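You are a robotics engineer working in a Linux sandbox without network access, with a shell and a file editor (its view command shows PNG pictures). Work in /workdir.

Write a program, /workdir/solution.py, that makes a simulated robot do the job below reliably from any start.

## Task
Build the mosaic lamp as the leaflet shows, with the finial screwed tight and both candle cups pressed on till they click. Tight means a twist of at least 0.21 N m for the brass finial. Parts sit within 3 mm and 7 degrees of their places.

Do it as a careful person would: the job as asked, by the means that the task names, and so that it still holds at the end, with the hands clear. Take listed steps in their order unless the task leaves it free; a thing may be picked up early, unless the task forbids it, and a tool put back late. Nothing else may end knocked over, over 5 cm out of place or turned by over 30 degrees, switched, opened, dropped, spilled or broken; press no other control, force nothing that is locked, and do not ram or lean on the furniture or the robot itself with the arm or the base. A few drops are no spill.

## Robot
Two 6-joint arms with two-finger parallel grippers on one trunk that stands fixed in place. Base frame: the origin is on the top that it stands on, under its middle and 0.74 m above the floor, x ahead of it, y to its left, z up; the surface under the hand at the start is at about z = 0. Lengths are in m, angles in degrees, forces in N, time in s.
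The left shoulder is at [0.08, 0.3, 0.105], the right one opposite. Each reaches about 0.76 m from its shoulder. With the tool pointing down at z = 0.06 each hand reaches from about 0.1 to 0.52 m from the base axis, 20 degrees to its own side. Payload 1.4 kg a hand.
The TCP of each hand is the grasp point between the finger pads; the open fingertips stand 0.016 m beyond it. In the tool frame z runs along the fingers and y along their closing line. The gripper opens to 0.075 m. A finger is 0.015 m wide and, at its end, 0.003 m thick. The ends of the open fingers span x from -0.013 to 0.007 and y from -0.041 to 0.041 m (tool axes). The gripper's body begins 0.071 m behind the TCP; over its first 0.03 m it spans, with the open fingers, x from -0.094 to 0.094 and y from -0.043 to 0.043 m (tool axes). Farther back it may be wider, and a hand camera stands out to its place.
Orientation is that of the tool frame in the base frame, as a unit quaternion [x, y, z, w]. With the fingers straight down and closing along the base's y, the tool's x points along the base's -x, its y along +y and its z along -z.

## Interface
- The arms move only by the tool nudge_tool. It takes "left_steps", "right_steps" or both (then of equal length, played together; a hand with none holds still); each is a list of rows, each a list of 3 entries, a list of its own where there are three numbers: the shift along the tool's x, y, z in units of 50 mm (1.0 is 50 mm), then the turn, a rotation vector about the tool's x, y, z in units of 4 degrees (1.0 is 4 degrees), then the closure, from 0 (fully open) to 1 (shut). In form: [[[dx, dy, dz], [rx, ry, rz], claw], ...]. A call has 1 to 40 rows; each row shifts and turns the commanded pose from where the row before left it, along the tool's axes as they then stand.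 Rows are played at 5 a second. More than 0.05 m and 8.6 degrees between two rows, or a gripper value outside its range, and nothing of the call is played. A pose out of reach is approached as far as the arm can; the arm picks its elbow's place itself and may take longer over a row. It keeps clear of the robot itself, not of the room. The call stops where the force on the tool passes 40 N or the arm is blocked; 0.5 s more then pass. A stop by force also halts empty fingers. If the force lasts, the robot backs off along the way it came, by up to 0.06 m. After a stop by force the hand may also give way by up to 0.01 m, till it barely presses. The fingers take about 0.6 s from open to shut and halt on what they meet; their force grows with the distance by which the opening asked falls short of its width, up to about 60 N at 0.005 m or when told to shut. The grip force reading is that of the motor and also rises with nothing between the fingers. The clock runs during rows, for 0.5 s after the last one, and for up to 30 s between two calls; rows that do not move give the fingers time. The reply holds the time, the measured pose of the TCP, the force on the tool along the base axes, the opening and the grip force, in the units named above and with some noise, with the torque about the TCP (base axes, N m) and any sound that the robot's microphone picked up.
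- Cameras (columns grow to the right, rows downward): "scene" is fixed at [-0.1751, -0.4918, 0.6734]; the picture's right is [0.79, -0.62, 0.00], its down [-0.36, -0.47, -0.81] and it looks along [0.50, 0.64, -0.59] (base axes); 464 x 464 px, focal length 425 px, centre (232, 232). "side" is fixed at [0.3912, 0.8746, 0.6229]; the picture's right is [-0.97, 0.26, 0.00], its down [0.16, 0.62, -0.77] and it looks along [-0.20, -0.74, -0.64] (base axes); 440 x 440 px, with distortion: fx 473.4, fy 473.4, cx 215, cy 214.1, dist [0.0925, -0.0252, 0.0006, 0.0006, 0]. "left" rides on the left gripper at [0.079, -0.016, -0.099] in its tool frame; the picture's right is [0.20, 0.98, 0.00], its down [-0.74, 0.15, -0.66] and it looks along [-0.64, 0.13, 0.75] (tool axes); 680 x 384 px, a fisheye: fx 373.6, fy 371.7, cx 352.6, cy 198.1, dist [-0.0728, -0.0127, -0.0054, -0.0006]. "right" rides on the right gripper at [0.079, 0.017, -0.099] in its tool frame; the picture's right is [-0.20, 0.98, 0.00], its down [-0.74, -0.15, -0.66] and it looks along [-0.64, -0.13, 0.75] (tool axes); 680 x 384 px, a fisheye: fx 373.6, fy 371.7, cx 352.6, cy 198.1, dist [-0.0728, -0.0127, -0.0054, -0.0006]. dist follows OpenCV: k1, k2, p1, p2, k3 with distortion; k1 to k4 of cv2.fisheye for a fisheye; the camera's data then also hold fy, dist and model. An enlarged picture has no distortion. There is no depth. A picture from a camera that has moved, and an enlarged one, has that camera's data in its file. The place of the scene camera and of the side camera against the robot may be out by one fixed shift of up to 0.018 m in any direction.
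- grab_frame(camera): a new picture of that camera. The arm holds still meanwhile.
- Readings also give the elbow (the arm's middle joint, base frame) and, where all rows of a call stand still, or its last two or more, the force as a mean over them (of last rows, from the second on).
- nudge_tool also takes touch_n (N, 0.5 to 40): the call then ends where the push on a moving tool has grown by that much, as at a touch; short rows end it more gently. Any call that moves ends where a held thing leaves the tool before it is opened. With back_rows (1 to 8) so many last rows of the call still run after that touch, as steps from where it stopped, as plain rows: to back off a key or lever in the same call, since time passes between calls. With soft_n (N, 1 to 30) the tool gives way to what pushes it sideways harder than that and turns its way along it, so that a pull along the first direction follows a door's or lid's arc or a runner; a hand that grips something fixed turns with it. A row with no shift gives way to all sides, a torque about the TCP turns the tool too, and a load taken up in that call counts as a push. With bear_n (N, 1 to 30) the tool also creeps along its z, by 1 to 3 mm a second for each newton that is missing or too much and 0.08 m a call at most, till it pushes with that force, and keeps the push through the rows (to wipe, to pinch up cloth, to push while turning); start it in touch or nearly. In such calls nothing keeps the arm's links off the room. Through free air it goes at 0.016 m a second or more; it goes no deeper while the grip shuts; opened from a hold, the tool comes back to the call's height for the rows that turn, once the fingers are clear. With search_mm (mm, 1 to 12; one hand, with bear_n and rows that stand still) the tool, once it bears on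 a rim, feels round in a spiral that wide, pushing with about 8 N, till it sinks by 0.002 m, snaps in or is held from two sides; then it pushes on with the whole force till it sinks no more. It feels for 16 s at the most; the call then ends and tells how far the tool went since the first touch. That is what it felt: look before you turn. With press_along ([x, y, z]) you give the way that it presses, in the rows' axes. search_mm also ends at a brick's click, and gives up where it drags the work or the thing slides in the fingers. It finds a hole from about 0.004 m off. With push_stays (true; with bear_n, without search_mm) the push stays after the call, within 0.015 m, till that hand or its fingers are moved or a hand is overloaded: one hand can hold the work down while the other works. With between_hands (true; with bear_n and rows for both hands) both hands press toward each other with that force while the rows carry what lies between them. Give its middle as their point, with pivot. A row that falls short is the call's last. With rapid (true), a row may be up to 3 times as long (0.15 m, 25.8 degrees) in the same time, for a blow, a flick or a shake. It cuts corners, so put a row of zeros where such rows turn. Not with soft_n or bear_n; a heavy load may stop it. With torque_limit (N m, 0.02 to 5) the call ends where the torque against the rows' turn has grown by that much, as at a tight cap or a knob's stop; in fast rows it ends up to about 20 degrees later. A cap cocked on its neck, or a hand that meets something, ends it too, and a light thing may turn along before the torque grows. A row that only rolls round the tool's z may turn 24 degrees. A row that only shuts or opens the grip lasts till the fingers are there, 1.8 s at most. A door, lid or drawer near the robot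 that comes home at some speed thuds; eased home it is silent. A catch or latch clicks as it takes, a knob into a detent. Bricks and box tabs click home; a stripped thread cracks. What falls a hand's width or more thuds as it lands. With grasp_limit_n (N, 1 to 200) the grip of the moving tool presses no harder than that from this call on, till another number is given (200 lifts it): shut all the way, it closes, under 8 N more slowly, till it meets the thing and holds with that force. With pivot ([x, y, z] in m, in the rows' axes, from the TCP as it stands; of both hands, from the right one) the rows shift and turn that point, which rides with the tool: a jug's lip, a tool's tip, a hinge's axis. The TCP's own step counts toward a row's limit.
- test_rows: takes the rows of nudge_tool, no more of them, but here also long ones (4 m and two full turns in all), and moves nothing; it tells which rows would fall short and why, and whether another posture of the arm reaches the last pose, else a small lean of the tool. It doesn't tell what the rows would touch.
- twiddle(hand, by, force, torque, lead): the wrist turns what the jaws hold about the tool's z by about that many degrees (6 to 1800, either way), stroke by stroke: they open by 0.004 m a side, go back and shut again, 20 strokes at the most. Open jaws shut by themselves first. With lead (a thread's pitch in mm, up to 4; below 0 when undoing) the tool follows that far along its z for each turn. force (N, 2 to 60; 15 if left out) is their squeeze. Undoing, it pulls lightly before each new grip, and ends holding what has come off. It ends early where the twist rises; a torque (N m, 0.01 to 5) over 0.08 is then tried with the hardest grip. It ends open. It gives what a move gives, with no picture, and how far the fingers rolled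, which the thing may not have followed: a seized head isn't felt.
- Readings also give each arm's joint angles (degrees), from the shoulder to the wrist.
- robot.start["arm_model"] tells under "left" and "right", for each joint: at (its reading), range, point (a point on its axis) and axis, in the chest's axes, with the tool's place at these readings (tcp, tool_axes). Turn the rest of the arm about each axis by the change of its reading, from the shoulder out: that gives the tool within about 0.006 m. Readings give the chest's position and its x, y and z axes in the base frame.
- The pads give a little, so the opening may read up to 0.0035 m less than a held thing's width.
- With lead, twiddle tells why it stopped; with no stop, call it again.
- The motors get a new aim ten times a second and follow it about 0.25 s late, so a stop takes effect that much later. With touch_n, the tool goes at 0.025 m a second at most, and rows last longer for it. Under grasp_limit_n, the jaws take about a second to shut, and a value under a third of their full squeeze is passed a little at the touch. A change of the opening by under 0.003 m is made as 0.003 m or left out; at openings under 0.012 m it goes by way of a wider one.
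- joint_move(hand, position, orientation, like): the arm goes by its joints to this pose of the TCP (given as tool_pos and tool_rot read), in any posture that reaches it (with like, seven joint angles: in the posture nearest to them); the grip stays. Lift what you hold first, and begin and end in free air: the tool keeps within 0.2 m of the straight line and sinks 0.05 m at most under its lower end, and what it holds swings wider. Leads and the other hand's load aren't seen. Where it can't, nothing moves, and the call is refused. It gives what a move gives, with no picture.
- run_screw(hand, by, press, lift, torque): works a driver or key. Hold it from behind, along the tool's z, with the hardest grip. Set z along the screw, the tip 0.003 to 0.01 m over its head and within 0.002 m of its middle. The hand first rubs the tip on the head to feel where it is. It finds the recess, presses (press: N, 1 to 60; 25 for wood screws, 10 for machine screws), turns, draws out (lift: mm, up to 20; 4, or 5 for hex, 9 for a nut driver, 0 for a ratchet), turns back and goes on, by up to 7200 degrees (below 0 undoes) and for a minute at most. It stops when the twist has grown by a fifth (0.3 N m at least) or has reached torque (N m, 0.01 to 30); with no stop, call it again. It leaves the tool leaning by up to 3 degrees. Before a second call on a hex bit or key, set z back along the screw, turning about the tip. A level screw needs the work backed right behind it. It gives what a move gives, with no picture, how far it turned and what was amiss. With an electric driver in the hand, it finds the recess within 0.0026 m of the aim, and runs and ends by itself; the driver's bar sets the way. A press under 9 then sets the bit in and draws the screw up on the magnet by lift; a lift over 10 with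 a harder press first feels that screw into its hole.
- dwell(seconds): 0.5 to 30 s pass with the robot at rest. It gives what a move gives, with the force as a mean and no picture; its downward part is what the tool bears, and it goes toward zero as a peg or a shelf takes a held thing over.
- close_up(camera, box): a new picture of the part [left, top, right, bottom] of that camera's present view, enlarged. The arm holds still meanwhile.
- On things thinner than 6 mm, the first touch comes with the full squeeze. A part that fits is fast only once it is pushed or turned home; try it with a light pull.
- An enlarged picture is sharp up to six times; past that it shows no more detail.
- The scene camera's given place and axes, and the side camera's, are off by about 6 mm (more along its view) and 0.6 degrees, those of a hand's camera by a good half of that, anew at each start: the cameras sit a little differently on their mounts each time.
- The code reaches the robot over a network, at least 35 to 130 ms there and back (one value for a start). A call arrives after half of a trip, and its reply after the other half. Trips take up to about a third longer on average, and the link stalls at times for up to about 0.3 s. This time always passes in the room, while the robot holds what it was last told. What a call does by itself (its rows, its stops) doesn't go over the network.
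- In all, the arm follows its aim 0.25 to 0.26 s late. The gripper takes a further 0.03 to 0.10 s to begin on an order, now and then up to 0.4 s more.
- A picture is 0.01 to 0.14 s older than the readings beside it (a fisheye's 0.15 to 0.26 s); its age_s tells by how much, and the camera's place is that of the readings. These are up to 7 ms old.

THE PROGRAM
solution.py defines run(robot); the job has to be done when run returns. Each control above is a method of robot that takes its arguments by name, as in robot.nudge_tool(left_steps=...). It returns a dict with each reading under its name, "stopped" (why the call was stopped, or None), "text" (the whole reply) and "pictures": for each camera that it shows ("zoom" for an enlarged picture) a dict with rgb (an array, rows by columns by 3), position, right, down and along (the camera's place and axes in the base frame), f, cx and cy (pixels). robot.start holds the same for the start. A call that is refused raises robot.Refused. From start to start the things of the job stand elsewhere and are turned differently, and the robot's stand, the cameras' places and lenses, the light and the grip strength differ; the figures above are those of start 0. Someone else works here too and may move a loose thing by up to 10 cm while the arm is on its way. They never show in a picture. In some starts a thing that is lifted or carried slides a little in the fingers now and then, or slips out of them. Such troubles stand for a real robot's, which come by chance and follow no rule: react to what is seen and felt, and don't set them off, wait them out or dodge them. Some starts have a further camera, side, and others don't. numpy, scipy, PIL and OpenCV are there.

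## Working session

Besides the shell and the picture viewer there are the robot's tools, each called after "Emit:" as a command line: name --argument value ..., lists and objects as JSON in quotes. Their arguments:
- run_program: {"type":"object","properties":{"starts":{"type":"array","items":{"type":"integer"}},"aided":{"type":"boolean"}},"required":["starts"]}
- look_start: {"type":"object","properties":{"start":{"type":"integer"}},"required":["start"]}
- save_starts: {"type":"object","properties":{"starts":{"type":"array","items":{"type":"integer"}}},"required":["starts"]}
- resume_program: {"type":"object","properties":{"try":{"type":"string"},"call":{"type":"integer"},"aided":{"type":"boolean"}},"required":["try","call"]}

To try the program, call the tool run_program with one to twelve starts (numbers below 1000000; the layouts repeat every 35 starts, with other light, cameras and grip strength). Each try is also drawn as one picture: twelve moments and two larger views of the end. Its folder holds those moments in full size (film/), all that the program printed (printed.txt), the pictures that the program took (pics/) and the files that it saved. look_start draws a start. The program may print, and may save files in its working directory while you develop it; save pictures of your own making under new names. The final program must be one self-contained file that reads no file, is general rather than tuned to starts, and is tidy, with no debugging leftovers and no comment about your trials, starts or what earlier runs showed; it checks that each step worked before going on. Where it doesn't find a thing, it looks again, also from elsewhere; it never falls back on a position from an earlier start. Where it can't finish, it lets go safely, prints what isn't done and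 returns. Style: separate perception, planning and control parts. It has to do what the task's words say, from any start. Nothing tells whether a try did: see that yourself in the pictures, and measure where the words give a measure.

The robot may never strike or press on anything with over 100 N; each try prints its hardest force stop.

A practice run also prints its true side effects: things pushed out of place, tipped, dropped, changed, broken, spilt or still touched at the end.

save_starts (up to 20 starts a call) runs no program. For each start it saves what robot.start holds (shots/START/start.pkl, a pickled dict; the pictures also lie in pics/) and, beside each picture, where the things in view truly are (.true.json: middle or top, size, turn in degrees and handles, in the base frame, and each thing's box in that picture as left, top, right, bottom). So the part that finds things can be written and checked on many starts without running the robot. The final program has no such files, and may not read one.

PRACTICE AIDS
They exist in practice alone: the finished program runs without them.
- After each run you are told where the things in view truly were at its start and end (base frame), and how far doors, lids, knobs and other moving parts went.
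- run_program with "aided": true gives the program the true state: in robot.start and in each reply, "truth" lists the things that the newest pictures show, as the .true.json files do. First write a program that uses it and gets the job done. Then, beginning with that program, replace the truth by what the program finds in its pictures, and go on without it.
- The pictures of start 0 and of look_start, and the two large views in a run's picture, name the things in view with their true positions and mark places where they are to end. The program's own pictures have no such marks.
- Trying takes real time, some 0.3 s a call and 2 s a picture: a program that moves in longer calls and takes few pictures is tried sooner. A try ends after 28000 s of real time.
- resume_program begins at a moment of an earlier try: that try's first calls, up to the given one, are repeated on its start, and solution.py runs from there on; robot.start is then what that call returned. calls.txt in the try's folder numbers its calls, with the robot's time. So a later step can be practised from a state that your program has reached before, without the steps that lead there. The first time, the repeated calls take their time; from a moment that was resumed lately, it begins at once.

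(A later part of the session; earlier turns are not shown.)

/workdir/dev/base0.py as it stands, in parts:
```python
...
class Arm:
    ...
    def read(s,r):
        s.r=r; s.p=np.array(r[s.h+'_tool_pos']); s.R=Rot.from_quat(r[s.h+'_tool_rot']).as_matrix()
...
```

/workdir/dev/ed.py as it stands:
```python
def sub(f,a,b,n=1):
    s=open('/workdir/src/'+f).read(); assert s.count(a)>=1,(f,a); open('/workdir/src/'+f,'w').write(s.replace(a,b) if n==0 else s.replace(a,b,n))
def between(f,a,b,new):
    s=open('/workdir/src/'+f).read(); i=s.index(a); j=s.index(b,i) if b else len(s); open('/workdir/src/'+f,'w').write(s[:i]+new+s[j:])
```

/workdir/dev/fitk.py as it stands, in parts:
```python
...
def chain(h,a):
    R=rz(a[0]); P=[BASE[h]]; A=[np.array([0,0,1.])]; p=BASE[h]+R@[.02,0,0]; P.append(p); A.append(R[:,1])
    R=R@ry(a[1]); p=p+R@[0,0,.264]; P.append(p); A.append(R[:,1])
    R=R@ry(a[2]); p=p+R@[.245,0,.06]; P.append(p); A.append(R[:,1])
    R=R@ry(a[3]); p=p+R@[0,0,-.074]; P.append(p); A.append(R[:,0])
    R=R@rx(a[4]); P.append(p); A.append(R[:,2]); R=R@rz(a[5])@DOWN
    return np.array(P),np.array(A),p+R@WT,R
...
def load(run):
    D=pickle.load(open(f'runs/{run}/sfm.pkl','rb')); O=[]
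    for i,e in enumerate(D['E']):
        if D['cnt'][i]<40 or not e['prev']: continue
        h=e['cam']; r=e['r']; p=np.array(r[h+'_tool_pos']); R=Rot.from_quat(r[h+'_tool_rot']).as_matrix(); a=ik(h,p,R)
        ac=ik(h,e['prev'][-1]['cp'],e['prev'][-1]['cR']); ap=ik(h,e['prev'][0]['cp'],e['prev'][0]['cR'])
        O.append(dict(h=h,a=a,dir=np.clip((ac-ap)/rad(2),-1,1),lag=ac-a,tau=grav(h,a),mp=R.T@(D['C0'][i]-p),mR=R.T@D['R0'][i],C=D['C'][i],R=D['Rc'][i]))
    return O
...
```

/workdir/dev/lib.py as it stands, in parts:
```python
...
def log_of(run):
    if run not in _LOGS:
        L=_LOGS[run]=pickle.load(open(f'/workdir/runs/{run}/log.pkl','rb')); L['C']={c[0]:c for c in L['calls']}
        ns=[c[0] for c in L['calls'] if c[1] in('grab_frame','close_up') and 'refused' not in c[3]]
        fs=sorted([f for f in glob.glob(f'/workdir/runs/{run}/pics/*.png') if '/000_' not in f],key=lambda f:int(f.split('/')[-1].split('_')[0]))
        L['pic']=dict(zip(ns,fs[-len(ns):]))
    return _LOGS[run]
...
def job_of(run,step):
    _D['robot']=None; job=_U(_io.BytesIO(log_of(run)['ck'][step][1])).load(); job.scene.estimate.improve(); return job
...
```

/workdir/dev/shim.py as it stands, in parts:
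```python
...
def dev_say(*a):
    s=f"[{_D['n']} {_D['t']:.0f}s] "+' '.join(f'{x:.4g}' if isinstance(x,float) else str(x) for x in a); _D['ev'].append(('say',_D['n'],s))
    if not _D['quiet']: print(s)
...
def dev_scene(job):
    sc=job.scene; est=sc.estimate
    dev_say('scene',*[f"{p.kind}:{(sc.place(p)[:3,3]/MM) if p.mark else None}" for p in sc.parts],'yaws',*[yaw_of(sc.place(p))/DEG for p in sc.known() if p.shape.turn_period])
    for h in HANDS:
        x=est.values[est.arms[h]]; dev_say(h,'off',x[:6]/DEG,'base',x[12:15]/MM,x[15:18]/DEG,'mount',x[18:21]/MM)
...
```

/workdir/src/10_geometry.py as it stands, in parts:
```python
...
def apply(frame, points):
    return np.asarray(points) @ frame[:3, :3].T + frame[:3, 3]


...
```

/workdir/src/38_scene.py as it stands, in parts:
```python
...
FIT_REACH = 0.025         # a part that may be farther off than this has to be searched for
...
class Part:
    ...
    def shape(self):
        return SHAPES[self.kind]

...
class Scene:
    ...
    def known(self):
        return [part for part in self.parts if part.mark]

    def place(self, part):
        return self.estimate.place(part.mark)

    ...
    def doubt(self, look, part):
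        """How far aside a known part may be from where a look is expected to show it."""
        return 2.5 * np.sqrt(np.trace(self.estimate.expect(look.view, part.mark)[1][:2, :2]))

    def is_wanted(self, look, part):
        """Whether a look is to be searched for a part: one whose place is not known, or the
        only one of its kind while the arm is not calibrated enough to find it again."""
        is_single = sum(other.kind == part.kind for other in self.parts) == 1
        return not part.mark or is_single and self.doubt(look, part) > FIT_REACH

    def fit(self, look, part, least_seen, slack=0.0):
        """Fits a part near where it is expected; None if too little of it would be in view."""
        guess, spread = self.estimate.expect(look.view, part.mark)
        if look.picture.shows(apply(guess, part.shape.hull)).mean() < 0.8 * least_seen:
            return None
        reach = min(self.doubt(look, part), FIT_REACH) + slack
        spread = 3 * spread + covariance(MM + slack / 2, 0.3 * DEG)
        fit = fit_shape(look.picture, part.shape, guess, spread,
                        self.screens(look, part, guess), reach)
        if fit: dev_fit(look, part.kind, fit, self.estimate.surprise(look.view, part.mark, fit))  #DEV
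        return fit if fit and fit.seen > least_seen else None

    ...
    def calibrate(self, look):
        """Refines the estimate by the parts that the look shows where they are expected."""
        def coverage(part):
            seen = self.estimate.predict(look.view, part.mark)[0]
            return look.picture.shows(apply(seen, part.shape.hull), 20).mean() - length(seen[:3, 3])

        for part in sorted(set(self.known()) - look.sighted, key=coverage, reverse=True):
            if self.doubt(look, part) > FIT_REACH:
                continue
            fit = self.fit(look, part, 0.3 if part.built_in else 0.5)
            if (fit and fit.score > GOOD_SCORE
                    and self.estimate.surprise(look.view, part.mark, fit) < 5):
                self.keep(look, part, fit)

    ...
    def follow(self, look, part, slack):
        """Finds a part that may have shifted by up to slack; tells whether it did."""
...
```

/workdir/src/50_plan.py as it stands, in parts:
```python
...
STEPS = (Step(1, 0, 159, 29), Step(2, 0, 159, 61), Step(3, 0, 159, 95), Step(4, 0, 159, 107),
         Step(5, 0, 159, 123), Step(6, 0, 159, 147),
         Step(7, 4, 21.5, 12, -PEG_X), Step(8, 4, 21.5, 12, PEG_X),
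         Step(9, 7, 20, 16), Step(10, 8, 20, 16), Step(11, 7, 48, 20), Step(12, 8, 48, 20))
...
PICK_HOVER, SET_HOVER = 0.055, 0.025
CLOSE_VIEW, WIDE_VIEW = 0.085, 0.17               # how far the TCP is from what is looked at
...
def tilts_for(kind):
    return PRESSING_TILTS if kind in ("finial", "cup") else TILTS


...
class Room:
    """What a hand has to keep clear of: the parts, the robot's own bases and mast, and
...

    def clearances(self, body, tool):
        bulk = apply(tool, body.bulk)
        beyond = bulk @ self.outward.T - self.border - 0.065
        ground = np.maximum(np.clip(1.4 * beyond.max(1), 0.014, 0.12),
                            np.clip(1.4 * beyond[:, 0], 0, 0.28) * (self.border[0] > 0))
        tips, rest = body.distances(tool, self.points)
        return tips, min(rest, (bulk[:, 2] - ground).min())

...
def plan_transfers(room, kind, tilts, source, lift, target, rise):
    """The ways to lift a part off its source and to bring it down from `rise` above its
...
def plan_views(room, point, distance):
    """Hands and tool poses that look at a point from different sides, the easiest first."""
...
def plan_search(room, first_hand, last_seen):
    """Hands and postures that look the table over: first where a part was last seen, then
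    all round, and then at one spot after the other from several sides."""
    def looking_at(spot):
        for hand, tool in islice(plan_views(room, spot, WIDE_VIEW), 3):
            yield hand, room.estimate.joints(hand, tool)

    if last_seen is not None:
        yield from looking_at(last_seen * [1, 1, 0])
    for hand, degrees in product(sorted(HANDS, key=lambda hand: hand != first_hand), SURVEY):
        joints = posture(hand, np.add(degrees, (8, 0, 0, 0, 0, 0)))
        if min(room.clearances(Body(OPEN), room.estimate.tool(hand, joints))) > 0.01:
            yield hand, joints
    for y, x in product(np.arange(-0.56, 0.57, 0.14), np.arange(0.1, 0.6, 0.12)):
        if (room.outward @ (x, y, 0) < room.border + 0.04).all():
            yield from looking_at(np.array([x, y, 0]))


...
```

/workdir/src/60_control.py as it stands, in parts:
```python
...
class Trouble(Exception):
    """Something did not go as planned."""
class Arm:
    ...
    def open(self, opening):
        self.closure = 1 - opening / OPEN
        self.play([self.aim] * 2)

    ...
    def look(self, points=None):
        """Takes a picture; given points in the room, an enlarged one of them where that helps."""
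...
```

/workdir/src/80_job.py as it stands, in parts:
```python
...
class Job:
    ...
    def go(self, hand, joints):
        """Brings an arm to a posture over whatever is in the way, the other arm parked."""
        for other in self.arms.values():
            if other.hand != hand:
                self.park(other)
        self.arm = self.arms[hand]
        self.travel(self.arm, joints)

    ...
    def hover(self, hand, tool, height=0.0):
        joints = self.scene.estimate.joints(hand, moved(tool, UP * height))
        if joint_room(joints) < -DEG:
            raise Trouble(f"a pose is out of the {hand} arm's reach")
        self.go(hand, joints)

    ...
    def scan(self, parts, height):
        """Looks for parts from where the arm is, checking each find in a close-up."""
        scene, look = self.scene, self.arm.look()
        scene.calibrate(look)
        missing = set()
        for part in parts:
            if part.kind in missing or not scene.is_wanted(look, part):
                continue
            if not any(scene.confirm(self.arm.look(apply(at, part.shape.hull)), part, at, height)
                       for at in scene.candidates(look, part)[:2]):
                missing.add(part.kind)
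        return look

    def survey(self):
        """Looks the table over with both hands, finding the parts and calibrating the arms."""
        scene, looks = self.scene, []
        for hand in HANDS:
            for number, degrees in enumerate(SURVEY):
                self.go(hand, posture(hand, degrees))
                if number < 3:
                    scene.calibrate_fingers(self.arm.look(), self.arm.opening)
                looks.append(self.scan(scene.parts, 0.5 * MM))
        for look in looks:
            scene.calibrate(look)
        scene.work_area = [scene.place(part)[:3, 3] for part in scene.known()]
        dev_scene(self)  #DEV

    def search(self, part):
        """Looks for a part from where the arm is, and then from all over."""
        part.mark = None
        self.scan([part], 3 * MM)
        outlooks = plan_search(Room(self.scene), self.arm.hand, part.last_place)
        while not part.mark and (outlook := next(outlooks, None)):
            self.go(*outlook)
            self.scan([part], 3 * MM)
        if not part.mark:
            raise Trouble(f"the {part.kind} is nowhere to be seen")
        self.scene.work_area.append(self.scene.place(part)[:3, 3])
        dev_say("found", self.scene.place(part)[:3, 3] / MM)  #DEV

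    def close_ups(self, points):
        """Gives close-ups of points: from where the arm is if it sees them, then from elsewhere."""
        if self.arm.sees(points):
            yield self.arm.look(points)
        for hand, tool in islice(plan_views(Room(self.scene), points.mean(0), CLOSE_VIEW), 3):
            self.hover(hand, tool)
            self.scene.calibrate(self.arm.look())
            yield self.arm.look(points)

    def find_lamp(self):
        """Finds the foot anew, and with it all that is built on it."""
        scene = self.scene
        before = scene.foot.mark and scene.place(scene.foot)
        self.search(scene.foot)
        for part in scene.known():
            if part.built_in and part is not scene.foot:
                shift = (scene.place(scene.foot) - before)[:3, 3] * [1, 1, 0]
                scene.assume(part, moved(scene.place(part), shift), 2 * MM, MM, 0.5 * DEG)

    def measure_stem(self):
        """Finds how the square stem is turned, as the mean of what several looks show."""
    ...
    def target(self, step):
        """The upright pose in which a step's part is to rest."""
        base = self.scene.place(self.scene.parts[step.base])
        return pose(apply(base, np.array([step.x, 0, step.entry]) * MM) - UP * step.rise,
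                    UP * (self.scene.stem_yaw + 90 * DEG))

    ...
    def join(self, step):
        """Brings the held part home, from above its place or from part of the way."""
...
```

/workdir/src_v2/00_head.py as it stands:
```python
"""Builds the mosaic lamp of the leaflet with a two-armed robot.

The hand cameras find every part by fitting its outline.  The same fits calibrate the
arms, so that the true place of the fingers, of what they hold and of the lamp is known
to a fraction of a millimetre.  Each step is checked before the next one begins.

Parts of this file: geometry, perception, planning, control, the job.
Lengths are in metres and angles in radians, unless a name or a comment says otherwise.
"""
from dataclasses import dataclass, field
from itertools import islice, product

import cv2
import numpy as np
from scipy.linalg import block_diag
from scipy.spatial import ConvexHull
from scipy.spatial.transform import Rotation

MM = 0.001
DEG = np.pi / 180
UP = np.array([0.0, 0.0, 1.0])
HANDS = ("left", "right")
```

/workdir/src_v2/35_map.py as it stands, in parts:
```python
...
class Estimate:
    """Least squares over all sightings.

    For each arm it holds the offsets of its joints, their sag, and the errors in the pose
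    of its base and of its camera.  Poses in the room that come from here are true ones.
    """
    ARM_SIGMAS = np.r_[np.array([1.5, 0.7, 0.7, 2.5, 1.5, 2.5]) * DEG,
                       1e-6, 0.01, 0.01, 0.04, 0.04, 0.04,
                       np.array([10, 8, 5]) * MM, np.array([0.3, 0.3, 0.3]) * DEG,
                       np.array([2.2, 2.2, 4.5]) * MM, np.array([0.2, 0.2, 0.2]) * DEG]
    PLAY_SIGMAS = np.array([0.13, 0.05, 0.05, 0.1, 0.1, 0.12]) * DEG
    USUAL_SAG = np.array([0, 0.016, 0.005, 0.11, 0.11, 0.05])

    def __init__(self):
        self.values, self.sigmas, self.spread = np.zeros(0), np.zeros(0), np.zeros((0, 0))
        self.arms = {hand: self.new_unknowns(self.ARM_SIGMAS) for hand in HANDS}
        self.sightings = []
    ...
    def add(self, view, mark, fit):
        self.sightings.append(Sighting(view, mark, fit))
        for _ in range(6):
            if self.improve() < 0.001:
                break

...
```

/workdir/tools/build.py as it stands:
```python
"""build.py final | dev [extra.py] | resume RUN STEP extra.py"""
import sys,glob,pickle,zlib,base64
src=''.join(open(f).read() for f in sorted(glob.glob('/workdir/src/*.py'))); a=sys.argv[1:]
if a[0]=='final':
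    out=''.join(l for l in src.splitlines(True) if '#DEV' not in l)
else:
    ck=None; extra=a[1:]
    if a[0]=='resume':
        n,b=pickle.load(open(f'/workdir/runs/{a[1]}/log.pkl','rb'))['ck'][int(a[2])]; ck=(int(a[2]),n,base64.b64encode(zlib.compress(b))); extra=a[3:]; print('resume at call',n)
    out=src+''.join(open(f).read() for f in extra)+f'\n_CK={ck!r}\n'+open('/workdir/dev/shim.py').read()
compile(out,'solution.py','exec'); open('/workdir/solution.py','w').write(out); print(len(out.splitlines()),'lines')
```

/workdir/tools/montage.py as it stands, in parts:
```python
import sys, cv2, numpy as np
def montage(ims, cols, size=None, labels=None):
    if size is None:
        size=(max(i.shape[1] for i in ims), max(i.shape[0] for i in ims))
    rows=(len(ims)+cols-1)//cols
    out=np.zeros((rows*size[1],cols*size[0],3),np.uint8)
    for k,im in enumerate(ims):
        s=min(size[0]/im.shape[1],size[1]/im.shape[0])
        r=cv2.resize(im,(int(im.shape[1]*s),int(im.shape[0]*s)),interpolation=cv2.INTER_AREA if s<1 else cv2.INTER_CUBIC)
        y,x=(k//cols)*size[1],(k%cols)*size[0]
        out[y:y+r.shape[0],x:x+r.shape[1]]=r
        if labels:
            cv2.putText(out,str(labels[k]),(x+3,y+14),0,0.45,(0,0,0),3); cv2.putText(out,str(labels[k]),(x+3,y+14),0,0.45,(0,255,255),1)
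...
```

View /tmp/a.png

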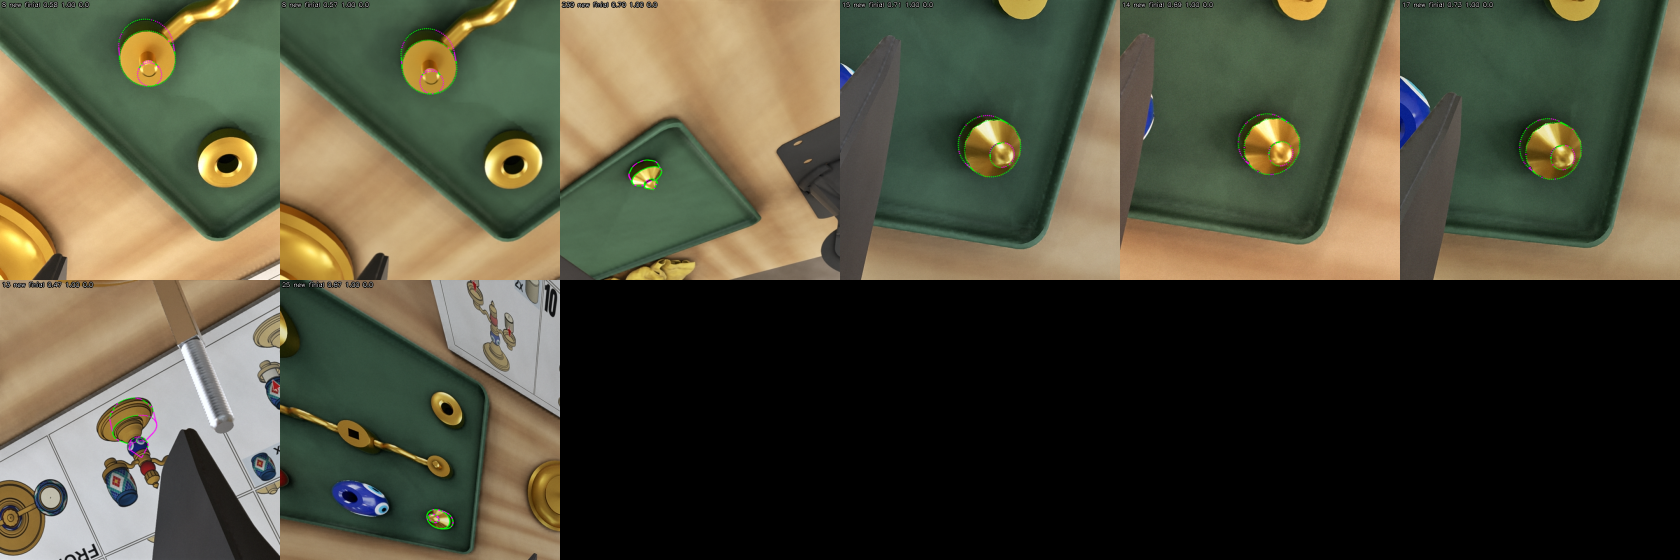

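```bash
cd /workdir && python3 - <<'E'
exec(open('dev/lib.py').read())
for run in ['013_start%d'%s for s in (13,11,12,14,15,2)]:
    job=job_of(run,0); sc=job.scene
    print(run,[(p.kind[:4],len({s.view for s in sc.estimate.sightings if s.mark is p.mark and p.mark})) for p in sc.parts])
import json,collections
c=collections.Counter(); yaw=set(); lf=[]
for f in glob.glob('shots/*/pics/*scene.true.json'):
    d=json.load(open(f)); d=d if isinstance(d,list) else d['things']
    for t in d:
        c[t['name']]+=1
        if 'foot' in t['name']: yaw.add(round(t['yaw']))
        if 'leaflet' in t['name']: lf.append((*t['centre'],*t['size'],t['yaw']))
print(c,yaw); print(np.array(lf).min(0),np.array(lf).max(0))
E
```

```text
013_start13 [('foot', 6), ('bell', 4), ('blue', 4), ('coll', 7), ('brac', 0), ('red ', 5), ('fini', 3), ('cup', 5), ('cup', 5), ('cand', 6), ('cand', 4), ('shad', 4), ('shad', 4)]
013_start11 [('foot', 7), ('bell', 5), ('blue', 5), ('coll', 7), ('brac', 0), ('red ', 5), ('fini', 4), ('cup', 4), ('cup', 4), ('cand', 5), ('cand', 4), ('shad', 5), ('shad', 4)]
013_start12 [('foot', 6), ('bell', 5), ('blue', 4), ('coll', 8), ('brac', 7), ('red ', 5), ('fini', 4), ('cup', 5), ('cup', 4), ('cand', 5), ('cand', 4), ('shad', 4), ('shad', 5)]
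013_start14 [('foot', 7), ('bell', 4), ('blue', 5), ('coll', 7), ('brac', 6), ('red ', 5), ('fini', 4), ('cup', 4), ('cup', 5), ('cand', 6), ('cand', 4), ('shad', 4), ('shad', 5)]
013_start15 [('foot', 3), ('bell', 3), ('blue', 4), ('coll', 4), ('brac', 4), ('red ', 4), ('fini', 2), ('cup', 3), ('cup', 4), ('cand', 5), ('cand', 4), ('shad', 3), ('shad', 3)]
013_start2 [('foot', 9), ('bell', 4), ('blue', 5), ('coll', 4), ('brac', 5), ('red ', 6), ('fini', 4), ('cup', 6), ('cup', 6), ('cand', 7), ('cand', 6), ('shad', 6), ('shad', 5)]
Counter({'votive candle': 80, 'mosaic shade': 80, 'candle cup': 80, 'brass bell': 40, 'blue eye bead': 40, 'brass collar': 40, 'two-armed bracket': 40, 'red bead': 40, 'brass finial': 40, 'green stem tray': 40, 'lamp leaflet': 34, 'yellow t-shirt': 31, 'green shade tray': 31, 'lamp foot': 15, 'orange napkin': 9}) {-90}
[  0.5   -0.12   0.13   0.42   0.19   0.27 -94.  ] [  0.57   0.2    0.13   0.42   0.19   0.27 -86.  ]
```

```bash
cd /workdir && cat > /tmp/e.py <<'E'
exec(open('dev/ed.py').read())
between('38_scene.py','    def is_wanted','    def fit(self','''    def is_lost(self, look, part):
        return not part.mark or self.doubt(look, part) > FIT_REACH

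    def is_wanted(self, look, part):
        """Whether a look is to be searched for a part: for one whose place is not known, or
        for the only one of a kind while the arm is too little calibrated to find it again.
        The finial has to wait till the bracket, whose pads look like it, is accounted for."""
        if part.kind == "finial" and any(
                other.kind == "bracket" and not other.built_in and self.is_lost(look, other)
                for other in self.parts):
            return False
        is_single = sum(other.kind == part.kind for other in self.parts) == 1
        return self.is_lost(look, part) if is_single else not part.mark

''')
sub('38_scene.py','''            if self.doubt(look, part) > FIT_REACH:
                continue''','''            if self.is_lost(look, part):
                continue''')
sub('80_job.py','''        for part in parts:
            if part.kind in missing''','''        for part in sorted(parts, key=lambda part: -part.shape.radius):
            if part.kind in missing''')
between('80_job.py','        for look in looks:','    def close_ups','''        for look in looks:
            scene.calibrate(look)
        for part in scene.known():
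            if sum(part in look.sighted for look in looks) < 2:
                part.mark = part.home = None
        scene.work_area = [scene.place(part)[:3, 3] for part in scene.known()]
        dev_scene(self)  #DEV
        for part in scene.parts:
            if not part.mark:
                self.search(part)

    def search(self, part):
        """Looks for a part from where the arm is, and then from all over."""
        outlooks = plan_search(Room(self.scene), self.arm.hand, part.last_place)
        for outlook in chain([None], outlooks):
            if outlook:
                self.go(*outlook)
            part.mark = None
            self.scan([part], 3 * MM)
            if part.mark and self.is_real(part):
                self.scene.work_area.append(self.scene.place(part)[:3, 3])
                dev_say("found", part.kind, self.scene.place(part)[:3, 3] / MM)  #DEV
                return
        part.mark = None
        raise Trouble(f"the {part.kind} is nowhere to be seen")

    def is_real(self, part):
        """Checks from elsewhere that a find beyond the other parts is not a mere drawing."""
        room, at = Room(self.scene), self.scene.place(part)
        if room.contains(at[:3, 3]):
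            return True
        for hand, tool in islice(plan_views(room, at[:3, 3], WIDE_VIEW), 2):
            self.hover(hand, tool)
            if self.scene.follow(self.arm.look(apply(at, part.shape.hull)), part, 2 * MM):
                return True
        return False

''')
sub('00_head.py','import islice, product','import chain, islice, product')
sub('50_plan.py','''    def clearances(self''','''    def contains(self, point):
        """Whether a point lies among the parts or close by them."""
        return (self.outward @ point < self.border + 0.04).all()

    def clearances(self''')
sub('50_plan.py','if (room.outward @ (x, y, 0) < room.border + 0.04).all():','if room.contains((x, y, 0)):')
sub('35_map.py','np.array([0.3, 0.3, 0.3]) * DEG','np.array([0.3, 0.6, 0.3]) * DEG')
E
python3 /tmp/e.py
cat > dev/t_plan.py <<'E'
exec(open('dev/lib.py').read())
import time
for run in sys.argv[1:]:
    L=log_of(run); o=[]
    for k in L['ck']:
        job=job_of(run,k); s=STEPS[k]; p=job.scene.parts[s.part]
        if not p.mark: continue
        t=time.time(); P=plan_transfers(Room(job.scene,p),p.kind,tilts_for(p.kind),job.scene.place(p),PICK_HOVER,job.target(s),s.hover)
        o.append(f"{p.kind[:4]}:{len(P)}"+(" %s%d %.2f %.2f"%(P[0].dbg[0][0],*P[0].dbg[1:]) if P else '')+' %.0fs'%(time.time()-t))
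    print(run,' | '.join(o))
    t=time.time(); print(len(list(plan_search(Room(job.scene),'left',np.array([.18,.11,0])))),time.time()-t)
E
python3 dev/t_plan.py 013_start{2,12,14}
```

```text
013_start2 bell:7 l-20 0.73 0.29 1s | blue:90 l-20 0.78 0.54 1s | coll:248 l15 0.88 0.66 1s | brac:102 l15 0.73 0.58 1s | red :201 l15 0.88 0.67 1s | fini:45 l14 0.86 0.71 0s | cup:66 l14 0.84 0.77 0s | cup:49 l17 0.83 0.74 0s | cand:163 l15 0.78 0.59 1s | cand:149 l15 0.82 0.62 1s | shad:61 l20 0.85 0.68 1s | shad:24 l30 0.82 0.80 1s
53 0.7092816829681396
013_start12 bell:15 l-25 0.68 0.41 1s | blue:63 r-20 0.67 0.50 1s | coll:173 r20 0.80 0.70 1s | brac:50 l25 0.77 0.63 1s | red :68 l25 0.69 0.70 1s | fini:54 r17 0.86 0.71 0s | cup:2 r14 0.37 0.72 0s
51 0.5498707294464111
013_start14 bell:15 l-25 0.67 0.42 1s | blue:69 r-20 0.67 0.54 1s | coll:186 r20 0.82 0.71 1s | brac:56 l25 0.77 0.64 1s | red :72 l20 0.68 0.56 1s | fini:55 r17 0.87 0.73 0s | cup:0 0s | cup:35 r14 0.75 0.71 0s | cand:143 r15 0.76 0.59 1s | cand:122 r20 0.84 0.62 1s | shad:92 r20 0.87 0.67 1s | shad:80 r25 0.88 0.74 1s
49 0.6841766834259033
```

```bash
cd /workdir && python3 tools/build.py dev
```

```text
2108 lines
```

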